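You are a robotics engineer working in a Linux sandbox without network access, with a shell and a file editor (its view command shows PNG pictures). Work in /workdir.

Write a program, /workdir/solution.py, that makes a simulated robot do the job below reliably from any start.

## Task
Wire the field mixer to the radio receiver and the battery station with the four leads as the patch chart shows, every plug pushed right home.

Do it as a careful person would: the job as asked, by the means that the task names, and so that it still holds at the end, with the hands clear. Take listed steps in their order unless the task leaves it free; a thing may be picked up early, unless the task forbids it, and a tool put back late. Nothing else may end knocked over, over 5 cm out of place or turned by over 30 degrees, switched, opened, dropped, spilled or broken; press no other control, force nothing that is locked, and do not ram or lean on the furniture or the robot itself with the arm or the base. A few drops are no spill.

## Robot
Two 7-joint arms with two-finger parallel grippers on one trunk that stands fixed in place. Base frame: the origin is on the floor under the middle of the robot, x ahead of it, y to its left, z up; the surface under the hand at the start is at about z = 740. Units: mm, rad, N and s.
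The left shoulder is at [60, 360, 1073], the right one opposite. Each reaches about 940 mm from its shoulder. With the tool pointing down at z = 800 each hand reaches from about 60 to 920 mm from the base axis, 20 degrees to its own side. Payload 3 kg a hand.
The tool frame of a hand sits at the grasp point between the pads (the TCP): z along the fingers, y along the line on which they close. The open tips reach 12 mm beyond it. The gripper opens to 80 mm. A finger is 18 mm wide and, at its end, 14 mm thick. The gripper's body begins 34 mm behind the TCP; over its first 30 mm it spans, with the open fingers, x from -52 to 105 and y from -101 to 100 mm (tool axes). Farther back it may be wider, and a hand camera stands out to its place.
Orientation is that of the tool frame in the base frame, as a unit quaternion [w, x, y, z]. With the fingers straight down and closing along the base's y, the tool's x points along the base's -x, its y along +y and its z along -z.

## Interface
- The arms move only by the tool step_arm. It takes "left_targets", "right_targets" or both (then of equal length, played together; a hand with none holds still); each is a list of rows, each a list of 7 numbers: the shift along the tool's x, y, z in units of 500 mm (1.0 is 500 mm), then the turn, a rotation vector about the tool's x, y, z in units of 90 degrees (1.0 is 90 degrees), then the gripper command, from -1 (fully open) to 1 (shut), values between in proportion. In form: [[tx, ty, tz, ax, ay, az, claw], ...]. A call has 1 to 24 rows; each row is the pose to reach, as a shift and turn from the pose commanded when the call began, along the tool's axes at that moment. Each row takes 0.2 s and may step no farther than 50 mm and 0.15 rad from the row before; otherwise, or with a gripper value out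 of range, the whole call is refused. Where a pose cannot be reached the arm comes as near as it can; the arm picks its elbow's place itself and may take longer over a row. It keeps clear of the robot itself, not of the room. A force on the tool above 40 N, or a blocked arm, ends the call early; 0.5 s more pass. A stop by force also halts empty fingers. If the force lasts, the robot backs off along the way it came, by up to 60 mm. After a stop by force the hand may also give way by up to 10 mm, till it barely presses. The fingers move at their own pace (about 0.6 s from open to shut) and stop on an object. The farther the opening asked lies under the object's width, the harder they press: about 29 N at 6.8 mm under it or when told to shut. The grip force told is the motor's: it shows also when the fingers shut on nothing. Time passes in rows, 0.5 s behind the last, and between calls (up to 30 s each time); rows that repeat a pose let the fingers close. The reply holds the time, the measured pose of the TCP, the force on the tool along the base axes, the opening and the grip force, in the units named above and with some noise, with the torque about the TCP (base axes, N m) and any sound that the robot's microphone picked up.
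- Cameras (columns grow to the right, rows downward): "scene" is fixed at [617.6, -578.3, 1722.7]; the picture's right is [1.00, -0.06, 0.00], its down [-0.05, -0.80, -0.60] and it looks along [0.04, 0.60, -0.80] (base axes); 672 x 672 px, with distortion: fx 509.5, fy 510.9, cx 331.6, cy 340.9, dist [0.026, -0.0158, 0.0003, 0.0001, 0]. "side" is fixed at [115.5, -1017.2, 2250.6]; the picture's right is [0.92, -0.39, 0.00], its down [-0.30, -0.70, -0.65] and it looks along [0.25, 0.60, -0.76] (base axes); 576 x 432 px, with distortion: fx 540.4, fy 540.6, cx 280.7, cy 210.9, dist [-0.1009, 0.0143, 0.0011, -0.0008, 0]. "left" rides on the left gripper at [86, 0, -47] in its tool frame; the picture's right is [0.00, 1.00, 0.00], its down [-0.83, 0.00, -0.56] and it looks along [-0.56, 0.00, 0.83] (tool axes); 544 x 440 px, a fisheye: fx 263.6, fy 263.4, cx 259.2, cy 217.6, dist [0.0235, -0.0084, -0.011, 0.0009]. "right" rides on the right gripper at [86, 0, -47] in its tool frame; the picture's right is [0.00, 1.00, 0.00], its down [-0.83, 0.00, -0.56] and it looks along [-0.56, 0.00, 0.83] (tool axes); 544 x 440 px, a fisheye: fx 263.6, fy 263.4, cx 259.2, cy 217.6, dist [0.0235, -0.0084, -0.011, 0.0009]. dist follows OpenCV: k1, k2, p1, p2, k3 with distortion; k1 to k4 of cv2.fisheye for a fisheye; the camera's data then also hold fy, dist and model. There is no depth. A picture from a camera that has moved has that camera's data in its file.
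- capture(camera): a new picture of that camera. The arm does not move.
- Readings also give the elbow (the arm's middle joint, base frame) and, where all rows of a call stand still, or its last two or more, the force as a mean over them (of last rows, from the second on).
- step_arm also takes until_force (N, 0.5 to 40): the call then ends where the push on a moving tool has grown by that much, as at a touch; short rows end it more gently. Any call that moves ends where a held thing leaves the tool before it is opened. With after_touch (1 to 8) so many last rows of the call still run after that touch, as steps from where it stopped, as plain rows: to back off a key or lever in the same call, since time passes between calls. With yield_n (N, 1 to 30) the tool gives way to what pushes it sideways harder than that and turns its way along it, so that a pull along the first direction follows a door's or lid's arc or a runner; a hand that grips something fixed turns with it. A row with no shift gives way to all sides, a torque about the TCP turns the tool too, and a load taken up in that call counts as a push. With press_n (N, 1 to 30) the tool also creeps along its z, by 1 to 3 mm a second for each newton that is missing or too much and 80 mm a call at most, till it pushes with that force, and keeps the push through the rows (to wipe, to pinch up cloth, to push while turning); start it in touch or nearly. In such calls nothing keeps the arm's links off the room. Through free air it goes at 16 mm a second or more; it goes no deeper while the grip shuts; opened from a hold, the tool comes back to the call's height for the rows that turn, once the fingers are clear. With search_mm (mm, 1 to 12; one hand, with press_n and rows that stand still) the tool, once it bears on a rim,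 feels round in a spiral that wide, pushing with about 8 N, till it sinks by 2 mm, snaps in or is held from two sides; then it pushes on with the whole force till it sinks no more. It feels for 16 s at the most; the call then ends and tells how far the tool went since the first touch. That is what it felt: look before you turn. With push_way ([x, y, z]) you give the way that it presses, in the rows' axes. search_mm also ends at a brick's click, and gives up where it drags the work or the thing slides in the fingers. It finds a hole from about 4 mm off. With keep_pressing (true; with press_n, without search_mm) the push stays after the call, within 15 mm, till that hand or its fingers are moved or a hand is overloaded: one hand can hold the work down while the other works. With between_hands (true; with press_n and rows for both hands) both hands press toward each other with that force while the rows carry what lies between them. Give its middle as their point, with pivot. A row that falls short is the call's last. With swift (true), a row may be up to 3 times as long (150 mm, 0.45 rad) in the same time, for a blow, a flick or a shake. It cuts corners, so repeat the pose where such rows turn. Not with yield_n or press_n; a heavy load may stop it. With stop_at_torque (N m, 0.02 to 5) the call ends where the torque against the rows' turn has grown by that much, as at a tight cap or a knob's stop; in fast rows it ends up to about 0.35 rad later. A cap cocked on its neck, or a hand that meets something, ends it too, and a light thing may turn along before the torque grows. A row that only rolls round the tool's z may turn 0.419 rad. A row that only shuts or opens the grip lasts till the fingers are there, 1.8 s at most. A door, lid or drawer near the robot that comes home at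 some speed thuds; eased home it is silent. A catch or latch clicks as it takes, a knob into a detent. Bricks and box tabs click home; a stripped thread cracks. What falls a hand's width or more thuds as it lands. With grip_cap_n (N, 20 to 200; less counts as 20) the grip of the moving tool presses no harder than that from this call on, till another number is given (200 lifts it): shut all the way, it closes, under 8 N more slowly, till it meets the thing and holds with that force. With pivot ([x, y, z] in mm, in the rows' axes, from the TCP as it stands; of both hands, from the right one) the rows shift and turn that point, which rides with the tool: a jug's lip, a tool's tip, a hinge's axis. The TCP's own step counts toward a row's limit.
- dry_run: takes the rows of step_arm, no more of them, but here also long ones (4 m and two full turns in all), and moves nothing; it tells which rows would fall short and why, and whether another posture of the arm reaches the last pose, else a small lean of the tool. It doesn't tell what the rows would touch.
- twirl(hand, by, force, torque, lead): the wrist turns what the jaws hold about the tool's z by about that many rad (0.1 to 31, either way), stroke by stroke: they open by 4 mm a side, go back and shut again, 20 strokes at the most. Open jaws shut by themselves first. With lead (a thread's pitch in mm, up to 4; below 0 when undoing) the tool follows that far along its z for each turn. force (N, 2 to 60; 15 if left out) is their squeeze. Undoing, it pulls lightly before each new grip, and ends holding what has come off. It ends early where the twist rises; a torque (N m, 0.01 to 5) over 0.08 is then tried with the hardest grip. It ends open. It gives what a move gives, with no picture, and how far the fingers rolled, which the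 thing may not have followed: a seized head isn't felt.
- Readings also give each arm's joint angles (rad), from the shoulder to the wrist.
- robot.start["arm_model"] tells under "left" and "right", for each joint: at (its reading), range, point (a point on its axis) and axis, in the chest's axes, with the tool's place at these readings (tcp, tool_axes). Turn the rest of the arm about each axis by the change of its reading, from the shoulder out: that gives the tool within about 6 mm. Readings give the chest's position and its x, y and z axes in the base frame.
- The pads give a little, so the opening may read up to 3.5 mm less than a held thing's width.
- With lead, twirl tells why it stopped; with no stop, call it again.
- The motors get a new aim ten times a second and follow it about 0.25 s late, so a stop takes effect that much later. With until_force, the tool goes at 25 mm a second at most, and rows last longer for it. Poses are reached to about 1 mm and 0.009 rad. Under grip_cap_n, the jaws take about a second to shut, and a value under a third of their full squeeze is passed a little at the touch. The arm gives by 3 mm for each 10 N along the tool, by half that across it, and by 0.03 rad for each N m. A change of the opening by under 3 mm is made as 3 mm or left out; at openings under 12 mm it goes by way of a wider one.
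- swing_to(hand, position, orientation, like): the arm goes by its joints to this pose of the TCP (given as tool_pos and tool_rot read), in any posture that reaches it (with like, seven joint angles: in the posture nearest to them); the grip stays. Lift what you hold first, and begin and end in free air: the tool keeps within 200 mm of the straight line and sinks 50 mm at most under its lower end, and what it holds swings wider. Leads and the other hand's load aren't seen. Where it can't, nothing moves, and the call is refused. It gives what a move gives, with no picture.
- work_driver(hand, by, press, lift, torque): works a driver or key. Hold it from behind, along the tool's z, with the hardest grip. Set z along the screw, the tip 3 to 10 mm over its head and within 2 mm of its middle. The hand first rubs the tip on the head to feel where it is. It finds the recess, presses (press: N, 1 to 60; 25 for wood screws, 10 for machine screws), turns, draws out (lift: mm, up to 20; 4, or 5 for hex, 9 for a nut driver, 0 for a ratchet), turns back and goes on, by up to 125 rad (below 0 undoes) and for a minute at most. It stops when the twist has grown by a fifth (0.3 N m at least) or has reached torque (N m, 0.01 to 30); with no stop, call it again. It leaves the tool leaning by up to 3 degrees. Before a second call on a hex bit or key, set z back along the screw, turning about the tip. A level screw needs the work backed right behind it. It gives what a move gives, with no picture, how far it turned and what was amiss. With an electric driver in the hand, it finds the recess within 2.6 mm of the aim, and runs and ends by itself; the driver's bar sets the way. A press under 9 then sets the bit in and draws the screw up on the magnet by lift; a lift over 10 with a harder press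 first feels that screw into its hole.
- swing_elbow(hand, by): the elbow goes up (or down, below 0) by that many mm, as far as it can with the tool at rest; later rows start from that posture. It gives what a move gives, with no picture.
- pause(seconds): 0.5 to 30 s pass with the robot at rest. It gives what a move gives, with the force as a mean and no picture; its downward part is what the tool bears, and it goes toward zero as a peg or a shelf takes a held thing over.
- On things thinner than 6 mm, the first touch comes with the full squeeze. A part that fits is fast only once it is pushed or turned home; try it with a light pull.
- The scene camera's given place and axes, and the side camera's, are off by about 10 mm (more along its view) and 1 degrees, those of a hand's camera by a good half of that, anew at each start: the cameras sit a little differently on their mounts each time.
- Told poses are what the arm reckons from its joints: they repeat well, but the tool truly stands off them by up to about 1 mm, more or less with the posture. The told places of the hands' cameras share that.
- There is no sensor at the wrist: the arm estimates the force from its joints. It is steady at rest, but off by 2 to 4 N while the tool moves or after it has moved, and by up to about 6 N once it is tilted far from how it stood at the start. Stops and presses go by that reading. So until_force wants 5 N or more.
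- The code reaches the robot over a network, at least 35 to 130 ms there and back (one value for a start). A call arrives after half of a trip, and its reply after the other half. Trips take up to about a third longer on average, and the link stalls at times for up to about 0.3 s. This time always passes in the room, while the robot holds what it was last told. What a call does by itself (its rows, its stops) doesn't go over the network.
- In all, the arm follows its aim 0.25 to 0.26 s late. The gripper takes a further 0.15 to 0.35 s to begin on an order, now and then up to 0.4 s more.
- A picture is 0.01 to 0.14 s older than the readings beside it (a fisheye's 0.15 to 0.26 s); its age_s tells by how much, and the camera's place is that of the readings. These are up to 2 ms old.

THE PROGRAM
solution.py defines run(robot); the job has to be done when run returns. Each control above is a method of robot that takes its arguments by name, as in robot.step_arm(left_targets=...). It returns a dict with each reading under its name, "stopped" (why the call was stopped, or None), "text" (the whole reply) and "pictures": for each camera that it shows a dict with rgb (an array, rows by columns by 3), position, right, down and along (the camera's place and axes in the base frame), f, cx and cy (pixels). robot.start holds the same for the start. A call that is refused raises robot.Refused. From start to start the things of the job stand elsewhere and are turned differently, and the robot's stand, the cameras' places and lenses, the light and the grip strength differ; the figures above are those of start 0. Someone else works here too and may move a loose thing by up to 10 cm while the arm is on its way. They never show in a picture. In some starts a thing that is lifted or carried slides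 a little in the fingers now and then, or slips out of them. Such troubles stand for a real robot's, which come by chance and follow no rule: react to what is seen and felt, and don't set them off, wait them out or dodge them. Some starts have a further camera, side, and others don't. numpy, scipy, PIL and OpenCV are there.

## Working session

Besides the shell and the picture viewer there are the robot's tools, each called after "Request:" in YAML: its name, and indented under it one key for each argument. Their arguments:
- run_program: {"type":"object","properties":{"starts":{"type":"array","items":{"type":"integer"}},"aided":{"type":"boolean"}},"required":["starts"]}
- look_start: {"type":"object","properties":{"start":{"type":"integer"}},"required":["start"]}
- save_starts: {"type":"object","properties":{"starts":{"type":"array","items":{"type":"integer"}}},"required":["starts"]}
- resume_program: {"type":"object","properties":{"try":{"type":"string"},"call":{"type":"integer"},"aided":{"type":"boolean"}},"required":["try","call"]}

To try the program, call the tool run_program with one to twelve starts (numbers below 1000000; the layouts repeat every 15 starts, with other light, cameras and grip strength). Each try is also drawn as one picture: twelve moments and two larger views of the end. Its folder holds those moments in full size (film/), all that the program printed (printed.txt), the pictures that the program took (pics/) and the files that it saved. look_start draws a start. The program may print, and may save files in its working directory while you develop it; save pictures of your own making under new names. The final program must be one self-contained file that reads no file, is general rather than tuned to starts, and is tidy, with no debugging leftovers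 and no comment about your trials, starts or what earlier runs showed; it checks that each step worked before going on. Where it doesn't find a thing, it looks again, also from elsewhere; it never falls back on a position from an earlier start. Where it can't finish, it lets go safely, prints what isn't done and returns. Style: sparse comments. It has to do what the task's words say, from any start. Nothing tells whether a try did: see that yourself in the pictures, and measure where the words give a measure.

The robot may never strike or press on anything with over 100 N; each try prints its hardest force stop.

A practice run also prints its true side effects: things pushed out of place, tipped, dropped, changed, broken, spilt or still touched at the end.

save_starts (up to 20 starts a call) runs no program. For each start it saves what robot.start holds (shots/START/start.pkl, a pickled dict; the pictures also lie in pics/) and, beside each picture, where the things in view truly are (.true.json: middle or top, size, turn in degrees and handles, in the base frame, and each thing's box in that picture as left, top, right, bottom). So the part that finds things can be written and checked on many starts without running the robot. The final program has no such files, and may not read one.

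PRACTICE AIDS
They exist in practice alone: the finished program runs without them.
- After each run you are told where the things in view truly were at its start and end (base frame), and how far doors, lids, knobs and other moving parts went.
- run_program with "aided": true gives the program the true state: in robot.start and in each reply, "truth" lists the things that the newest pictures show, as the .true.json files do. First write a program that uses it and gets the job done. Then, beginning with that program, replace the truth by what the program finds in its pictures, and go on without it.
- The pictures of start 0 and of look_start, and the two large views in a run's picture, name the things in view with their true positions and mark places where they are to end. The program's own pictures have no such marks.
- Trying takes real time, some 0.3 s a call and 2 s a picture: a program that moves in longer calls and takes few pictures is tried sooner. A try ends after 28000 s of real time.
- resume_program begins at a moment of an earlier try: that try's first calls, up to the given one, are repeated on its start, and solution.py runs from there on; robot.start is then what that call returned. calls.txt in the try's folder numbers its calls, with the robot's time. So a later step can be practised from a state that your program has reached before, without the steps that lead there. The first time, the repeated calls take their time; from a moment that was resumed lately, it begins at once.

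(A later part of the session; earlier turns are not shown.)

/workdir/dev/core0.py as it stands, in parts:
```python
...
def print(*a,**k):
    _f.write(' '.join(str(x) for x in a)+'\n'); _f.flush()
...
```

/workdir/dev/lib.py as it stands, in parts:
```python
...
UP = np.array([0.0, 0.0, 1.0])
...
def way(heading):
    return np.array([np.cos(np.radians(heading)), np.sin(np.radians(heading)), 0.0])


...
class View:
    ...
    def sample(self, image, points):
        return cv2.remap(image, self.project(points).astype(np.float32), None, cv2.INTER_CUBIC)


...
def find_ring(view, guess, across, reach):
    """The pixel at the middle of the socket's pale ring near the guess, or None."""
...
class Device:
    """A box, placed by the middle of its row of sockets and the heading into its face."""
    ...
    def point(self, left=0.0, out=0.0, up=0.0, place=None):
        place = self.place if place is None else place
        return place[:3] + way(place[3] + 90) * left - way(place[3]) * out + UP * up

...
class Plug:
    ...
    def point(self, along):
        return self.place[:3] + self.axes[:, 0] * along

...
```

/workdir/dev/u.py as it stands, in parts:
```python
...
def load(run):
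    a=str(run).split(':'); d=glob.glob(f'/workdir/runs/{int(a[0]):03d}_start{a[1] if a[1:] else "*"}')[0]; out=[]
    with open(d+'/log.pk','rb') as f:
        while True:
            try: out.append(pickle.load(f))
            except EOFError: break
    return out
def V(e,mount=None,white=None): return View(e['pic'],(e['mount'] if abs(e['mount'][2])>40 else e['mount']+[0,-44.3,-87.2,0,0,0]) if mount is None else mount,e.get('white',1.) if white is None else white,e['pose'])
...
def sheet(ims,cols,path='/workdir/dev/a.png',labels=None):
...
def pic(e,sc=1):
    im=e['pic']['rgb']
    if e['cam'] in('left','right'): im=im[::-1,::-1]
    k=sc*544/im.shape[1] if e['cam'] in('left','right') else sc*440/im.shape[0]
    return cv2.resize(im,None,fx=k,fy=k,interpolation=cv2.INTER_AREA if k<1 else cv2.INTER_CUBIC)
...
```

Request:
run_program:
  starts: [35,49,46,58]
  aided: true

```text
start 35: the program crashed; ended at 180 s after 106 calls; force stops 0; side effects: wr red lead a is still touched; picture: runs/035_start35/film.png
truly, at the start (base frame, mm): red lead middle [628.0, 865.0, 743.0]; red plug middle [624.0, 732.0, 747.0], turned 6.0 degrees; red plug middle [665.0, 738.0, 747.0], turned 6.0 degrees; blue lead middle [360.0, 817.0, 743.0]; blue plug middle [412.0, 694.0, 747.0], turned 31.0 degrees; blue plug middle [447.0, 717.0, 747.0], turned 31.0 degrees; yellow lead middle [804.0, -308.0, 744.0]; yellow plug middle [820.0, -188.0, 746.0], turned 163.0 degrees; yellow plug middle [862.0, -193.0, 746.0], turned 162.0 degrees; white lead middle [748.0, -323.0, 743.0]; white plug middle [730.0, -197.0, 746.0], turned 2.0 degrees; white plug middle [772.0, -206.0, 746.0], turned -1.0 degrees; battery station middle [726.0, 13.0, 797.0], turned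 -93.0 degrees; field mixer middle [741.0, 262.0, 793.0], turned -93.0 degrees; work board middle [656.0, 267.0, 745.0], turned -93.0 degrees
truly, at the end (base frame, mm): red lead middle [558.0, 742.0, 900.0]; red plug middle [612.0, 715.0, 1064.0], turned 39.0 degrees; red plug middle [517.0, 616.0, 748.0], turned 130.0 degrees; blue lead middle [365.0, 819.0, 743.0]; blue plug middle [412.0, 694.0, 747.0], turned -150.0 degrees; blue plug middle [448.0, 717.0, 747.0], turned -156.0 degrees; yellow lead middle [804.0, -308.0, 744.0]; yellow plug middle [820.0, -188.0, 746.0], turned 163.0 degrees; yellow plug middle [862.0, -193.0, 746.0], turned 162.0 degrees; white lead middle [748.0, -323.0, 743.0]; white plug middle [730.0, -197.0, 746.0], turned 2.0 degrees; white plug middle [772.0, -206.0, 746.0], turned -1.0 degrees; radio receiver middle [755.0, 517.0, 826.0], turned -93.0 degrees
Traceback (most recent call last):
  File "solution.py", line 1150, in run
    arm.go(arm.within_reach(pose_at([*home[:2], job.table + 500], home[3], LEAN), 25), step=35, eased=True)
    ~~~~~~^^^^^^^^^^^^^^^^^^^^^^^^^^^^^^^^^^^^^^^^^^^^^^^^^^^^^^^^^^^^^^^^^^^^^^^^^^^^^^^^^^^^^^^^^^^^^^^^^
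  File "solution.py", line 233, in go
    raise Setback(f"the {self.name} hand fell short")
<run_path>.Setback: the left hand fell short

start 49: the program crashed; ended at 156 s after 99 calls; force stops 0; side effects: wr red lead a is still touched; picture: runs/035_start49/film.png
truly, at the start (base frame, mm): red lead middle [701.0, 829.0, 743.0]; red plug middle [688.0, 697.0, 747.0], turned 2.0 degrees; red plug middle [730.0, 700.0, 747.0], turned 2.0 degrees; blue lead middle [448.0, 704.0, 743.0]; blue plug middle [436.0, 571.0, 747.0], turned 2.0 degrees; blue plug middle [478.0, 574.0, 747.0], turned 2.0 degrees; yellow lead middle [772.0, -414.0, 743.0]; yellow plug middle [751.0, -291.0, 746.0], turned -179.0 degrees; yellow plug middle [793.0, -291.0, 746.0], turned -179.0 degrees; white lead middle [668.0, -407.0, 743.0]; white plug middle [642.0, -287.0, 746.0], turned -177.0 degrees; white plug middle [684.0, -285.0, 746.0], turned -177.0 degrees; battery station middle [771.0, -45.0, 797.0], turned -89.0 degrees; work board middle [682.0, 203.0, 745.0], turned -89.0 degrees; field mixer middle [767.0, 205.0, 793.0], turned -89.0 degrees
truly, at the end (base frame, mm): red lead middle [589.0, 675.0, 968.0]; red plug middle [647.0, 664.0, 1141.0], turned 92.0 degrees; red plug middle [524.0, 595.0, 767.0], turned 100.0 degrees; blue lead middle [448.0, 710.0, 743.0]; blue plug middle [437.0, 572.0, 747.0], turned 6.0 degrees; blue plug middle [516.0, 595.0, 747.0], turned 19.0 degrees; yellow lead middle [772.0, -414.0, 743.0]; yellow plug middle [751.0, -291.0, 746.0], turned -179.0 degrees; yellow plug middle [793.0, -291.0, 746.0], turned -179.0 degrees; white lead middle [668.0, -407.0, 743.0]; white plug middle [642.0, -287.0,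 746.0], turned -177.0 degrees; white plug middle [684.0, -285.0, 746.0], turned -177.0 degrees; radio receiver middle [762.0, 460.0, 826.0], turned -89.0 degrees
Traceback (most recent call last):
  File "solution.py", line 1150, in run
    arm.go(arm.within_reach(pose_at([*home[:2], job.table + 500], home[3], LEAN), 25), step=35, eased=True)
    ~~~~~~^^^^^^^^^^^^^^^^^^^^^^^^^^^^^^^^^^^^^^^^^^^^^^^^^^^^^^^^^^^^^^^^^^^^^^^^^^^^^^^^^^^^^^^^^^^^^^^^^
  File "solution.py", line 233, in go
    raise Setback(f"the {self.name} hand fell short")
<run_path>.Setback: the left hand fell short

start 46: the program crashed; ended at 153 s after 99 calls; force stops 0; side effects: wr red lead a is still touched; picture: runs/035_start46/film.png
truly, at the start (base frame, mm): red lead middle [669.0, 849.0, 743.0]; red plug middle [667.0, 717.0, 747.0], turned 4.0 degrees; red plug middle [708.0, 722.0, 747.0], turned 8.0 degrees; blue lead middle [572.0, 807.0, 743.0]; blue plug middle [581.0, 667.0, 747.0], turned 4.0 degrees; blue plug middle [628.0, 695.0, 747.0], turned 7.0 degrees; yellow lead middle [882.0, -381.0, 743.0]; yellow plug middle [896.0, -257.0, 746.0], turned 165.0 degrees; yellow plug middle [936.0, -268.0, 746.0], turned 165.0 degrees; white lead middle [790.0, -412.0, 743.0]; white plug middle [724.0, -308.0, 746.0], turned -157.0 degrees; white plug middle [763.0, -292.0, 746.0], turned -157.0 degrees; battery station middle [776.0, -46.0, 797.0], turned -93.0 degrees; work board middle [703.0, 208.0, 745.0], turned -93.0 degrees
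truly, at the end (base frame, mm): red lead middle [596.0, 734.0, 929.0]; red plug middle [640.0, 686.0, 1103.0], turned 87.0 degrees; red plug middle [580.0, 640.0, 751.0], turned 107.0 degrees; blue lead middle [571.0, 808.0, 743.0]; blue plug middle [586.0, 671.0, 747.0], turned 13.0 degrees; blue plug middle [628.0, 695.0, 747.0], turned -171.0 degrees; yellow lead middle [882.0, -381.0, 743.0]; yellow plug middle [896.0, -257.0, 746.0], turned 165.0 degrees; yellow plug middle [936.0, -268.0, 746.0], turned 165.0 degrees; white lead middle [790.0, -412.0, 743.0]; white plug middle [724.0, -308.0, 746.0], turned -157.0 degrees; white plug middle [763.0, -292.0, 746.0], turned -157.0 degrees; radio receiver middle [801.0, 459.0, 826.0], turned -93.0 degrees
Traceback (most recent call last):
  File "solution.py", line 1150, in run
    arm.go(arm.within_reach(pose_at([*home[:2], job.table + 500], home[3], LEAN), 25), step=35, eased=True)
    ~~~~~~^^^^^^^^^^^^^^^^^^^^^^^^^^^^^^^^^^^^^^^^^^^^^^^^^^^^^^^^^^^^^^^^^^^^^^^^^^^^^^^^^^^^^^^^^^^^^^^^^
  File "solution.py", line 233, in go
    raise Setback(f"the {self.name} hand fell short")
<run_path>.Setback: the left hand fell short

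start 58: the program crashed; ended at 190 s after 113 calls; force stops 0; side effects: wr red lead a is still touched; picture: runs/035_start58/film.png
truly, at the start (base frame, mm): red lead middle [697.0, 894.0, 743.0]; red plug middle [705.0, 761.0, 747.0], turned 11.0 degrees; red plug middle [746.0, 770.0, 747.0], turned 11.0 degrees; blue lead middle [505.0, 904.0, 743.0]; blue plug middle [548.0, 778.0, 747.0], turned 26.0 degrees; blue plug middle [585.0, 798.0, 747.0], turned 27.0 degrees; yellow lead middle [798.0, -332.0, 743.0]; yellow plug middle [782.0, -208.0, 746.0], turned 179.0 degrees; yellow plug middle [824.0, -210.0, 746.0], turned 179.0 degrees; white lead middle [702.0, -361.0, 743.0]; white plug middle [686.0, -239.0, 746.0], turned 178.0 degrees; white plug middle [728.0, -241.0, 746.0], turned 178.0 degrees; battery station middle [770.0, 26.0, 797.0], turned -88.0 degrees; camera middle [-30.0, 770.0, 924.0], turned 10.0 degrees; field mixer middle [760.0, 276.0, 793.0], turned -88.0 degrees; work board middle [675.0, 273.0, 745.0], turned -88.0 degrees
truly, at the end (base frame, mm): red lead middle [556.0, 653.0, 793.0]; red plug middle [675.0, 703.0, 882.0], turned 98.0 degrees; red plug middle [483.0, 458.0, 747.0], turned -21.0 degrees; blue lead middle [505.0, 904.0, 743.0]; blue plug middle [562.0, 788.0, 747.0], turned 39.0 degrees; blue plug middle [590.0, 801.0, 747.0], turned 34.0 degrees; yellow lead middle [798.0, -332.0, 743.0]; yellow plug middle [782.0, -208.0, 746.0], turned 179.0 degrees; yellow plug middle [824.0, -210.0, 746.0], turned 179.0 degrees; white lead middle [702.0, -361.0, 743.0]; white plug middle [686.0, -239.0, 746.0], turned 178.0 degrees; white plug middle [728.0, -241.0, 746.0], turned 178.0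 degrees; radio receiver middle [749.0, 531.0, 826.0], turned -88.0 degrees
Traceback (most recent call last):
  File "solution.py", line 1166, in run
    arm.go(pose_at([*home[:2], job.table + 150], home[3], LEAN), step=30)
    ~~~~~~^^^^^^^^^^^^^^^^^^^^^^^^^^^^^^^^^^^^^^^^^^^^^^^^^^^^^^^^^^^^^^^
  File "solution.py", line 233, in go
    raise Setback(f"the {self.name} hand fell short")
<run_path>.Setback: the left hand fell short
```

```bash
cd /workdir; for s in 35 49 46 58; do echo == $s; grep -E "^# (-----|at )" runs/035_start$s/dbg.txt | cut -c1-150; done; awk '/# ----- A/{p=1} p' runs/035_start49/dbg.txt | grep "^t " | cut -c1-420; python - <<'EOF'
import pickle,glob
f=glob.glob('/workdir/shots/*/start.pkl')[0]; s=pickle.load(open(f,'rb'))
import numpy as np
for k,v in s['arm_model']['left'].items(): print(k,np.round(v,3).tolist())
EOF
```

```text
== 35
# ----- A
# at laid [537. 534. 891.] [([216.0, 437.0, 654.0], 14, 177.0)]
# ----- B
# at laid [539. 534. 891.] [([332.0, 298.0, 747.0], 90, -33.0)]
# ----- C
# at over [ 501.  342. 1241.] [([431.0, 338.0, 826.0], 1, -172.0)]
# at over [ 501.  342. 1241.] [([419.0, 325.0, 827.0], 2, -170.0)]
# at over [ 501.  342. 1241.] [([416.0, 317.0, 828.0], 3, -169.0)]
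# at over [ 501.  342. 1241.] [([422.0, 315.0, 827.0], 3, -169.0)]
# at step [ 501.  341. 1185.] [([435.0, 338.0, 775.0], 5, -169.0)]
# at step [ 508.  471. 1150.] [([434.0, 366.0, 765.0], 46, -169.0)]
# at step [ 517.  602. 1069.] [([439.0, 397.0, 748.0], 82, 179.0)]
# at step [537. 533. 891.] [([457.0, 298.0, 747.0], 90, 0.0)]
# at laid [537. 533. 891.] [([457.0, 298.0, 747.0], 90, 0.0)]
# ----- A
# at laid [538. 534. 891.] [([443.0, 318.0, 748.0], 83, -18.0)]
# ----- B
== 49
# ----- A
# at laid [542. 462. 891.] [([263.0, 313.0, 747.0], 90, -66.0)]
# ----- B
# at laid [543. 462. 892.] [([522.0, 313.0, 747.0], 90, 9.0)]
# ----- C
# at over [ 522.  265. 1239.] [([424.0, 188.0, 831.0], 13, -172.0)]
# at over [ 522.  265. 1239.] [([448.0, 210.0, 824.0], 8, -172.0)]
# at over [ 522.  265. 1239.] [([482.0, 250.0, 819.0], 3, -173.0)]
# at over [ 522.  265. 1239.] [([515.0, 293.0, 821.0], 10, -176.0)]
# at step [ 521.  265. 1185.] [([503.0, 289.0, 774.0], 15, 179.0)]
# at step [ 519.  396. 1151.] [([494.0, 318.0, 763.0], 52, -162.0)]
# at step [ 516.  525. 1070.] [([495.0, 329.0, 748.0], 82, -169.0)]
# at step [543. 462. 889.] [([493.0, 298.0, 747.0], 90, -6.0)]
# at laid [543. 462. 889.] [([493.0, 298.0, 747.0], 90, -6.0)]
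# ----- A
== 46
# ----- A
# at laid [582. 474. 891.] [([264.0, 343.0, 656.0], 19, -164.0)]
# ----- B
# at laid [580. 476. 891.] [([501.0, 332.0, 747.0], 90, -12.0)]
# ----- C
# at over [ 546.  282. 1240.] [([509.0, 333.0, 827.0], 9, -178.0)]
# at over [ 546.  282. 1240.] [([510.0, 336.0, 827.0], 9, -179.0)]
# at over [ 546.  282. 1240.] [([510.0, 332.0, 826.0], 8, -179.0)]
# at over [ 546.  282. 1240.] [([507.0, 322.0, 825.0], 7, -178.0)]
# at step [ 548.  281. 1185.] [([503.0, 311.0, 774.0], 15, -178.0)]
# at step [ 554.  412. 1149.] [([497.0, 334.0, 763.0], 51, -164.0)]
# at step [ 561.  541. 1069.] [([498.0, 345.0, 748.0], 82, -174.0)]
# at step [582. 476. 890.] [([477.0, 342.0, 747.0], 90, -1.0)]
# at laid [582. 476. 890.] [([477.0, 342.0, 747.0], 90, -1.0)]
# ----- A
== 58
# ----- A
# at laid [530. 527. 891.] [([443.0, 362.0, 747.0], 90, -13.0)]
# ----- B
# at laid [529. 527. 892.] [([419.0, 383.0, 747.0], 90, -18.0)]
# ----- C
# at over [ 515.  332. 1238.] [([490.0, 351.0, 826.0], 7, -175.0)]
# at over [ 515.  332. 1238.] [([494.0, 354.0, 826.0], 8, -176.0)]
# at over [ 515.  332. 1238.] [([493.0, 352.0, 826.0], 8, -176.0)]
# at over [ 515.  332. 1238.] [([489.0, 348.0, 825.0], 7, -175.0)]
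# at step [ 513.  331. 1185.] [([473.0, 338.0, 774.0], 11, -176.0)]
# at step [ 508.  460. 1150.] [([467.0, 364.0, 765.0], 47, -164.0)]
# at step [ 503.  590. 1070.] [([467.0, 385.0, 748.0], 82, -174.0)]
# at step [530. 526. 892.] [([445.0, 381.0, 747.0], 90, -8.0)]
# at laid [530. 526. 892.] [([445.0, 381.0, 747.0], 90, -8.0)]
# ----- A
# at laid [530. 526. 892.] [([448.0, 387.0, 747.0], 90, -22.0)]
# ----- B
# at laid [530. 527. 892.] [([425.0, 385.0, 747.0], 90, -15.0)]
t 94.5 l [ 632.8   677.6  1240.4   -86.73    8.11   -0.23] e[0.35 2.16 0.91] F[ 1.   0.9 -2.4] op 12.4 q[-36, 25, 7, 58, 4, 101, -116] 
t 100.1 l [ 521.5   295.7  1239.4     0.94    8.37   -0.3 ] e[ 0.68  0.18 -0.09] F[ 0.4  1.6 -1.1] op 12.4 q[-24, -25, 26, 119, 11, 76, -1] 
t 101.3 l [ 521.5   295.7  1239.4     0.94    8.37   -0.3 ] e[ 0.68  0.18 -0.09] F[ 0.3  1.6 -1.1] op 12.4 q[-24, -25, 26, 119, 11, 76, -1] 
t 105.9 l [542.   462.   891.1    0.92  19.92   0.07] e[-1.22  1.17  0.76] F[-0.3 -0.9 -1. ] op 12.4 q[-30, 6, 20, 151, 16, 4, -26] 
t 109.2 l [683.5  704.3  890.3  -86.26   7.71  -0.01] e[-1.5  -0.1   0.81] F[-0.9  0.  -1.2] op 12.4 q[-48, 45, 23, 82, -11, 59, -111] 
t 113.1 l [ 632.8   676.9  1239.7   -87.08    8.2     0.03] e[0.35 1.46 0.21] F[ 0.5 -0.3 -3.5] op 12.4 q[-49, 27, 27, 58, -4, 100, -112] 
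t 118.6 l [ 520.7   295.7  1238.6     0.92    7.8    -0.06] e[-0.12  0.18 -0.89] F[ 0.2  0.5 -0.7] op 12.4 q[-48, -33, 43, 118, 23, 80, -10] 
t 119.8 l [ 520.7   295.7  1238.6     1.04    7.91   -0.07] e[-0.12  0.18 -0.89] F[ 0.2  0.5 -0.6] op 12.4 q[-48, -33, 43, 118, 23, 80, -10] 
t 125.3 l [535.7  480.   945.3    1.05  16.55  -0.04] e[ 0.39 -0.23  1.21] F[-1.6  0.7 -0.6] op 12.4 q[-56, -4, 43, 149, 18, 19, -28] 
t 126.5 l [543.1  461.5  891.7    0.8   20.04   0.09] e[-0.12  0.67  1.36] F[-0.4  0.  -1.8] op 12.4 q[-51, 8, 37, 151, -2, 3, -12] 
t 129.8 l [685.3  703.9  889.2  -86.44   8.04   0.16] e[ 0.3  -0.5  -0.29] F[-0.9 -0.7 -0.2] op 12.4 q[-60, 51, 41, 81, -27, 63, -103] 
t 133.6 l [ 632.7   675.9  1239.1   -87.23    8.11   -0.03] e[ 0.25  0.46 -0.39] F[-0.5  0.8 -1.4] op 12.3 q[-63, 32, 51, 59, -17, 101, -106] 
t 139.2 l [ 522.4   265.4  1238.8     1.25    7.8     0.14] e[ 1.06 -0.13 -0.69] F[ 0.9  1.3 -1.1] op 12.3 q[-68, -48, 53, 115, 39, 89, -19] 
t 140.8 l [ 522.5   265.3  1238.8     1.25    7.8     0.26] e[ 1.16 -0.23 -0.69] F[ 0.7  1.2 -1.1] op 12.3 q[-68, -48, 53, 115, 39, 89, -19] 
t 142.6 l [ 520.9   265.   1184.6     0.72    8.02   -0.39] e[-0.44 -0.53  0.11] F[0.2 1.6 0.2] op 12.3 q[-66, -50, 56, 123, 43, 83, -21] 
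t 144.7 l [ 518.6   396.4  1150.8     1.02    8.15    0.16] e[-0.49  0.89  1.31] F[-0.9  1.  -1.3] op 12.3 q[-73, -44, 54, 130, 39, 75, -34] 
t 147.0 l [ 516.5   525.3  1070.      1.02    8.03    0.16] e[-0.34 -0.19  0.51] F[-0.4  0.8 -2.2] op 12.3 q[-87, -31, 61, 135, 36, 59, -45] 
t 149.8 l [543.4  461.5  889.3    1.18  19.81  -0.09] e[ 0.18  0.67 -1.04] F[-1.7 -0.2 -0.6] op 12.3 q[-126, -15, 122, 145, 63, 15, -60] 
t 153.2 l [682.8  698.6  890.   -85.3    8.12   0.15] e[-2.2  -5.8   0.51] F[-0.6 -0.1 -0.7] op 12.3 q[-164, -84, 92, 78, 89, 96, -147] ['left hand out of reach, approached as far as the arm can: row 13 (row 13: joint 1 at its end (1 is at the shou']
t 156.0 l [ 645.5   680.5  1147.2   -86.43    7.95    0.08] e[ 13.05   5.06 -92.29] F[-0.2  0.3 -1.5] op 12.3 q[-164, -57, 89, 71, 63, 107, -143] ['left hand out of reach, approached as far as the arm can: row 11 (row 11: joint 1 at its end (1 is at the shou']
at [-0.166, -0.616, -0.016, 2.649, -0.01, 1.109, -0.174]
range [[-2.862, 2.862], [-1.728, 1.728], [-2.862, 2.862], [0.105, 3.037], [-2.862, 2.862], [-0.576, 3.124], [-3.648, 2.077]]
point [[60.0, 360.0, 0.0], [60.0, 360.0, 0.0], [-120.1, 329.8, 257.9], [-53.9, 342.3, 305.6], [320.6, 409.4, 208.2], [320.6, 409.4, 208.2], [407.2, 424.7, 101.1]]
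axis [[0.0, 0.0, -1.0], [-0.166, 0.986, 0.0], [0.57, 0.096, -0.816], [-0.179, 0.984, -0.01], [-0.881, -0.156, 0.446], [-0.174, 0.985, -0.0], [0.0, 0.0, 1.0]]Traceback (most recent call last):
  File "<stdin>", line 4, in <module>
    return _wrapfunc(a, 'round', decimals=decimals, out=out)
    return _wrapit(obj, method, *args, **kwds)
    result = getattr(arr, method)(*args, **kwds)
numpy._core._exceptions._UFuncOutputCastingError: Cannot cast ufunc 'multiply' output from dtype('float64') to dtype('bool') with casting rule 'same_kind'
```

```bash
cd /workdir; grep -l "# search" runs/034_start*/dbg.txt; for f in $(grep -l "# search" runs/034_start*/dbg.txt); do grep -E "^# (=====|held|hole|dev|push [0-9]|search|twisted|pic .* (rim|aim))" $f | grep -B16 -A6 "# search" | cut -c1-170; done; echo; grep -B12 -m1 SETBACK runs/034_start58/dbg.txt | cut -c1-170; grep -n -B3 "force" runs/034_start47/dbg.txt | cut -c1-260 | head -12
```

```text
runs/034_start42/dbg.txt
runs/034_start56/dbg.txt
# push 14.39 [ 2.9 -0.6 -0.7] [-0.33  0.02 -0.09] 
# push 12.79 [ 2.  -0.5 -0.8] [ 0.24 -0.02 -0.09] 
# push 10.89 [ 3.1 -0.2  0.2] [ 0.77 -0.07  0.01] 
# twisted 13 -5.39 True
# ===== advance ['red', ('receiver', 'A')] call 417
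# dev [691.32 551.33 790.47  -1.31] 2 [[693.8, 544.8, -1.0]]
# ===== advance ['red', ('mixer', 'IN 1')] call 419
# held0 [21.74  0.   -7.04  0.    0.  ] 12.60 407.99
# dev [685.61 289.98 790.43  -0.63] 5 [[686.7, 289.8, -1.0]]
# pic 70 aim left
# held [21.74  0.15 -7.12 -0.49  1.29] share 1.00 rise 0.59 tilt 0.29 12.60 [(array([ 0.25, -0.02,  0.19]), 90)]
# hole [686.12 389.97 790.65] [-0.   -0.02  0.07] [685.16 290.   790.58  -0.55]
# push 31.07 [ 1.3  0.2 -0.5] [-0.41 -0.42  0.59] 
# push 28.35 [1.  0.6 0.5] [-0.61 -0.04 -0.61] 
# push 28.25 [10.2  0.4 -3.2] [ 1.78 -0.06 -0.41] 
# pic 71 rim left
# search [4.189, -2.793]
# twisted 11 -3.04 True
# ===== advance ['red', ('mixer', 'IN 1')] call 459
# dev [685.88 290.52 790.5   -0.74] 5 [[686.7, 289.8, -1.0]]
# ===== inspect_all [] call 461
# dev [691.47 551.3  790.35  -1.44] 2 [[693.8, 544.8, -1.0]]
# dev [685.94 290.34 790.4   -0.73] 6 [[686.7, 289.8, -1.0]]
# ===== advance ['white', ('station', 'DC')] call 92
# dev [699.31 -24.73 790.74   0.82] 2 [[698.8, -24.9, 1.0]]
# ===== advance ['white', ('mixer', 'DC')] call 94
# held0 [21.67  0.   -8.44  0.    0.  ] 10.60 188.33
# ===== advance ['white', ('mixer', 'DC')] call 113
# held0 [21.93  0.   -7.34  0.    0.  ] 10.60 310.06
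# dev [697.92 226.55 790.53   0.25] 6 [[698.7, 227.0, 0.0]]
# pic 32 aim left
# held [21.93  0.08 -7.22  0.43  0.55] share 0.88 rise 0.21 tilt -0.45 10.60 [(array([ 2.55, -0.25, -1.49]), 90)]
# hole [697.91 126.84 790.61] [-0.    0.19 -0.05] [697.49 226.65 790.66   0.24]
# push 11.96 [ 0.5  0.5 -0.1] [ 0.48  0.1  -0.26] 
# push 10.27 [ 3.8 -0.2 -0.6] [ 1.28  0.22 -0.16] 
# push 9.38 [ 7.7 -1.4 -1.1] [ 2.29  0.42 -0.16] 
# push 8.40 [ 7.6 -1.  -0.7] [ 2.09  0.29 -0.04] 
# push 7.90 [ 9.1  0.1 -0.9] [ 2.42  0.24 -0.  ] 
# pic 33 rim left
# search : [4.712, -2.269]
# twisted 7 -4.16 True
# ===== advance ['white', ('mixer', 'DC')] call 155
# dev [699.68 224.06 790.68   1.52] 5 [[700.7, 223.3, 2.0]]
# ===== advance ['yellow', ('station', 'TC')] call 157
# held0 [21.14  0.   -7.94  0.    0.  ] 10.80 67.76
# dev [699.13 -25.07 790.73   0.82] 1 [[699.8, -24.9, 1.0]]

# pic 64 hang scene
t 704.8 l [ 510.7   359.   1239.2     2.07    8.26   -0.03] e[-1.57  0.85 -0.99] F[-0.4 -0.5 -1.6] op 12.6 q[-30, -27, 24, 121, 12, 76, -8] 
t 705.8 l [ 510.7   359.   1239.3     2.19    8.15   -0.04] e[-1.57  0.85 -0.89] F[-0.6 -0.6 -1.2] op 12.6 q[-30, -27, 24, 121, 12, 76, -8] 
t 710.3 l [538.   517.9  891.7    4.28  19.95   0.18] e[-0.91  0.88  0.95] F[-0.7 -0.6  1.3] op 12.6 q[-35, 8, 19, 148, 19, 5, -31] 
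# pic 65 laid scene
# laid [([557.0, 520.0, 888.0], 102), ([336.0, 293.0, 747.0], 90)] [ 512.27  358.15 1240.19]
t 711.8 l [539.5  516.7  890.6    4.73  19.95   0.21] e[ 0.59 -0.32 -0.15] F[-0.7 -0.1  0.7] op 12.6 q[-34, 8, 18, 148, 18, 5, -30] 
# pic 66 panel left
# dev [709.67 530.47 790.98   4.54] 2 [[711.0, 525.9, 5.0]]
t 714.4 l [620.5  558.4  787.2    4.59   7.92   0.03] e[-0.87 -0.18 -0.51] F[-0.3 -0.3  1.2] op 12.6 q[-24, 33, 4, 122, 0, 18, -16] 
# pic 67 aim left
# held [21.8   0.65 -6.54 -0.    1.29] share 0.94 rise 0.87 tilt 0.29 12.60 [(array([ 0.77,  0.19, -0.44]), 90)]
# SETBACK the receiver's socket A is not in sight
550-t 617.0 l [ 434.4   347.6   757.5  -106.46    8.12   -0.05] e[-0.34 -0.58 -0.05] F[0.9 1.2 0.6] op 28.0 q[14, 20, -6, 152, 49, 14, -147] 
551-t 618.2 l [ 434.6   347.4   754.5  -106.46    8.12   -0.05] e[-0.14 -0.78 -0.05] F[0.6 1.6 0.4] op 28.0 q[15, 21, -7, 152, 51, 14, -148] 
552-# push down -2 1.95 [ 0.3 -0.4  0.2]
553:t 619.3 l [ 434.5   347.3   753.   -106.46    8.12   -0.05] e[-0.24 -0.88 -0.3 ] F[-0.1  0.4  2.2] op 28.0 q[15, 21, -7, 152, 51, 13, -149] ['stopped in row 3 (left hand): the force on the tool passed its limit at 40 N (the readings are from after the ']
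```

```bash
cd /workdir/dev; python build.py; python - <<'EOF'
from u import *
L=load('34:58')
e=L[67]; v=V(e)
d=Device('receiver',[709.67,530.47,790.98,4.54])
for u in (35,-35):
    lib.find_ring.dbg=None
    print(u,find_ring(v,d.point(u),way(d.heading+90),6),lib.find_ring.dbg)
g=np.arange(-25,25,0.1)
p=v.sample(e['pic']['rgb'],d.point(35)-g[None,:,None]*way(d.heading+90)-g[:,None,None]*UP)
sheet([pic(L[66],1.2),pic(e,1.2),p],3)
EOF
```

```text
35 None None
-35 None None
```

View /workdir/dev/a.png

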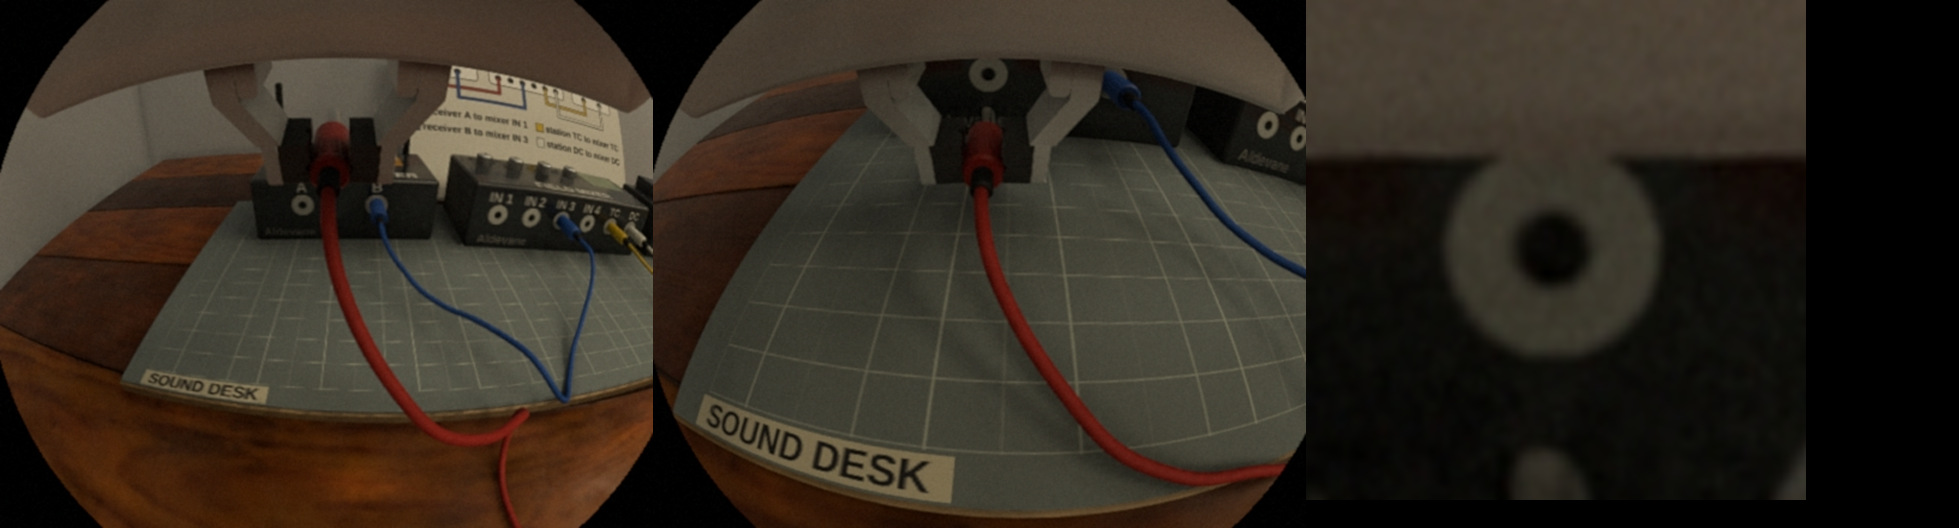

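```bash
cd /workdir/dev; python - <<'EOF'
from u import *
ims=[];lab=[]
for k in (0,4):
  for s in (48,35,40,42,46,47,49,51,52,53,56,58):
    L=load(f'34:{s}')
    A=[e for e in L if e['tag']=='aim']
    e=A[k] if k==0 else [a for a in A if a['opening']>11.6][0]
    v=V(e); h=e['pose'][3]; pin=0
    c=e['pose'][:3]+way(h)*(22+64)+UP*3
    g=np.arange(-16,16,0.2); gz=np.arange(-32,32,0.2)
    p=v.sample(e['pic']['rgb'],c-g[None,:,None]*way(h+90)-gz[:,None,None]*UP)
    ims.append(p*(110/e['white'].mean())*1.3); lab.append(s)
sheet(ims,12,labels=lab)
EOF
```

```text
(no output)
```

View /workdir/dev/a.png

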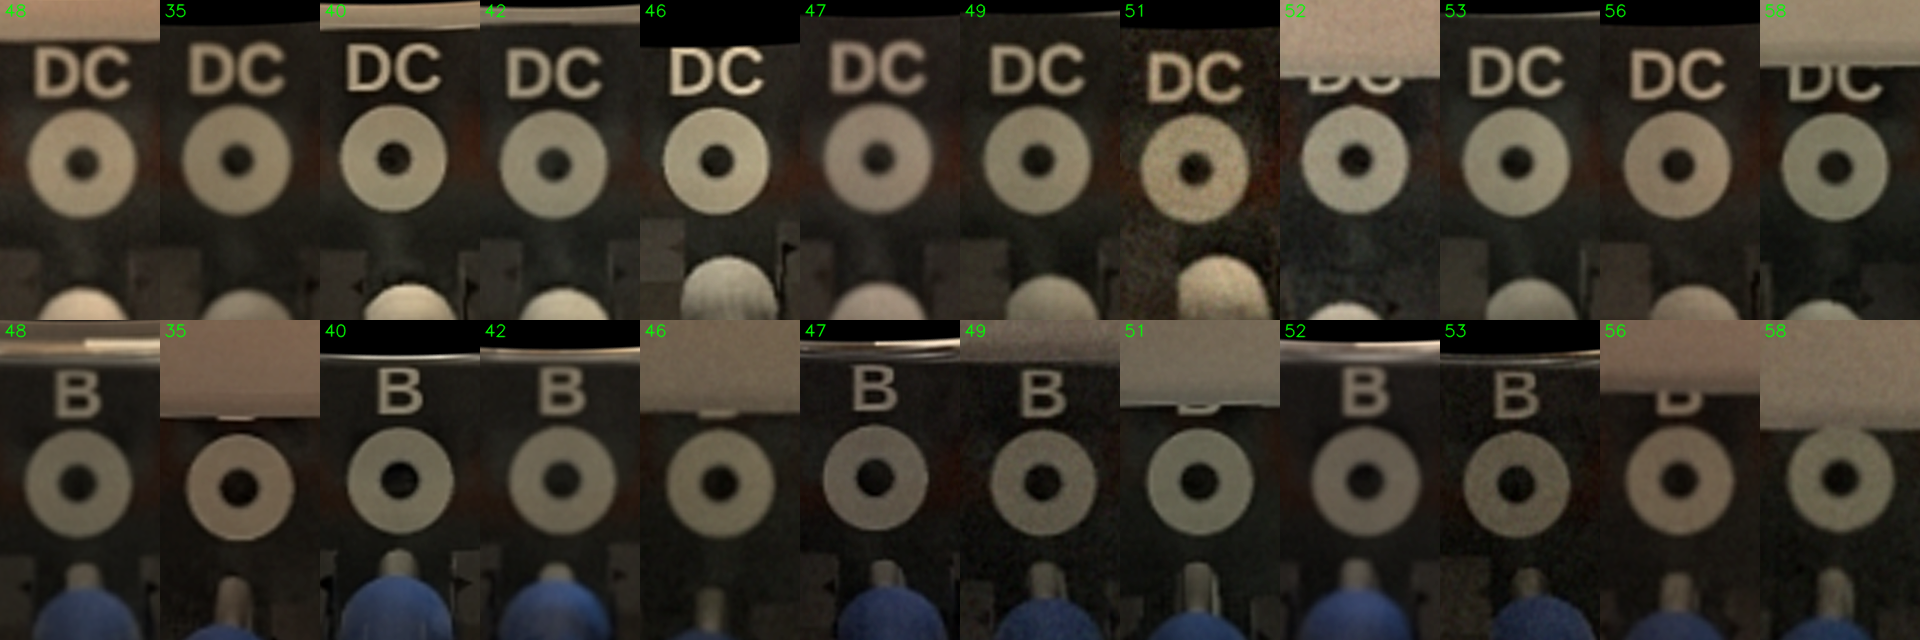

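```bash
cd /workdir; grep -h "^# closer" runs/034_start*/dbg.txt | grep True | cut -c1-200 | head; echo; grep -h "^# rake" runs/034_start*/dbg.txt | cut -c1-120; echo; grep -B3 "SETBACK" runs/034_start40/dbg.txt | grep "^# held" | cut -c1-200; grep -B2 "swing refused" runs/034_start{48,40,42,51,52,53,56}/dbg.txt | cut -c1-170 | head; python - <<'EOF'
import json,glob
f=sorted(glob.glob('/workdir/shots/*/pics/*scene.true.json'))[0]
d=json.load(open(f))
for t in (d if isinstance(d,list) else d.get('things',d)): print({k:v for k,v in t.items() if k!='box'})
EOF
```

```text
# rake [ 913.04 -255.55  754.26  186.99  -25.      0.  ] 6.44 -41.93
# rake [ 868.46 -194.59  754.09  191.55  -25.      0.  ] 39.75 -12.09
# rake [ 881.46 -275.52  754.95  185.87  -25.      0.  ] 39.67 -2.82

# held [21.95  0.49 -4.95 -0.1  10.61] share 1.00 rise 5.76 tilt 9.61 10.40 [(array([-1.4 ,  0.29,  0.25]), 99)]
# held [ 21.3    0.66  -9.38  -0.12 -14.91] share 0.81 rise -4.64 tilt -15.91 10.70 [(array([-2.29,  0.6 ,  2.55]), 74)]
{'name': 'red lead', 'centre': [612.0, 847.0, 743.0], 'corners': [[563.0, 915.0, 742.0], [636.0, 750.0, 747.0], [673.0, 768.0, 747.0], [593.0, 925.0, 742.0]], 'top_z': 747.0}
{'name': 'red plug', 'centre': [650.0, 720.0, 747.0], 'size': [14.0, 14.0, 70.0], 'yaw': 24.0, 'tilt': 90, 'foot_top_z': [740.0, 754.0]}
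{'name': 'red plug', 'centre': [688.0, 738.0, 747.0], 'size': [14.0, 14.0, 70.0], 'yaw': 24.0, 'tilt': 90, 'foot_top_z': [740.0, 754.0]}
{'name': 'blue lead', 'centre': [483.0, 786.0, 743.0], 'corners': [[425.0, 842.0, 742.0], [519.0, 692.0, 747.0], [554.0, 715.0, 747.0], [455.0, 864.0, 742.0]], 'top_z': 747.0}
{'name': 'blue plug', 'centre': [537.0, 665.0, 747.0], 'size': [14.0, 14.0, 70.0], 'yaw': 32.0, 'tilt': 90, 'foot_top_z': [740.0, 754.0]}
{'name': 'blue plug', 'centre': [572.0, 688.0, 747.0], 'size': [14.0, 14.0, 70.0], 'yaw': 32.0, 'tilt': 90, 'foot_top_z': [740.0, 754.0]}
{'name': 'yellow lead', 'centre': [851.0, -386.0, 743.0], 'corners': [[821.0, -462.0, 742.0], [857.0, -466.0, 742.0], [887.0, -292.0, 746.0], [845.0, -286.0, 746.0]], 'top_z': 746.0}
{'name': 'yellow plug', 'centre': [849.0, -261.0, 746.0], 'size': [12.0, 12.0, 54.0], 'yaw': 173.0, 'tilt': 90, 'foot_top_z': [740.0, 752.0]}
{'name': 'yellow plug', 'centre': [891.0, -267.0, 746.0], 'size': [12.0, 12.0, 54.0], 'yaw': 173.0, 'tilt': 90, 'foot_top_z': [740.0, 752.0]}
{'name': 'white lead', 'centre': [644.0, -414.0, 743.0], 'corners': [[599.0, -483.0, 742.0], [627.0, -499.0, 742.0], [701.0, -331.0, 746.0], [662.0, -315.0, 746.0]], 'top_z': 746.0}
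{'name': 'white plug', 'centre': [671.0, -294.0, 746.0], 'size': [12.0, 12.0, 50.0], 'yaw': 158.0, 'tilt': 90, 'foot_top_z': [740.0, 752.0]}
{'name': 'white plug', 'centre': [709.0, -310.0, 746.0], 'size': [12.0, 12.0, 50.0], 'yaw': 158.0, 'tilt': 90, 'foot_top_z': [740.0, 752.0]}
{'name': 'radio receiver', 'centre': [722.0, 466.0, 826.0], 'size': [180.0, 98.0, 151.0], 'yaw': -88.0, 'tilt': 0, 'foot_top_z': [751.0, 902.0]}
{'name': 'battery station', 'centre': [741.0, -38.0, 797.0], 'size': [170.0, 98.0, 92.0], 'yaw': -88.0, 'tilt': 0, 'foot_top_z': [751.0, 843.0]}
{'name': 'work board', 'centre': [647.0, 208.0, 745.0], 'size': [800.0, 290.0, 11.0], 'yaw': -88.0, 'tilt': 0, 'foot_top_z': [740.0, 751.0]}
{'name': 'field mixer', 'centre': [732.0, 211.0, 793.0], 'size': [260.0, 98.0, 84.0], 'yaw': -88.0, 'tilt': 0, 'foot_top_z': [751.0, 835.0]}
```

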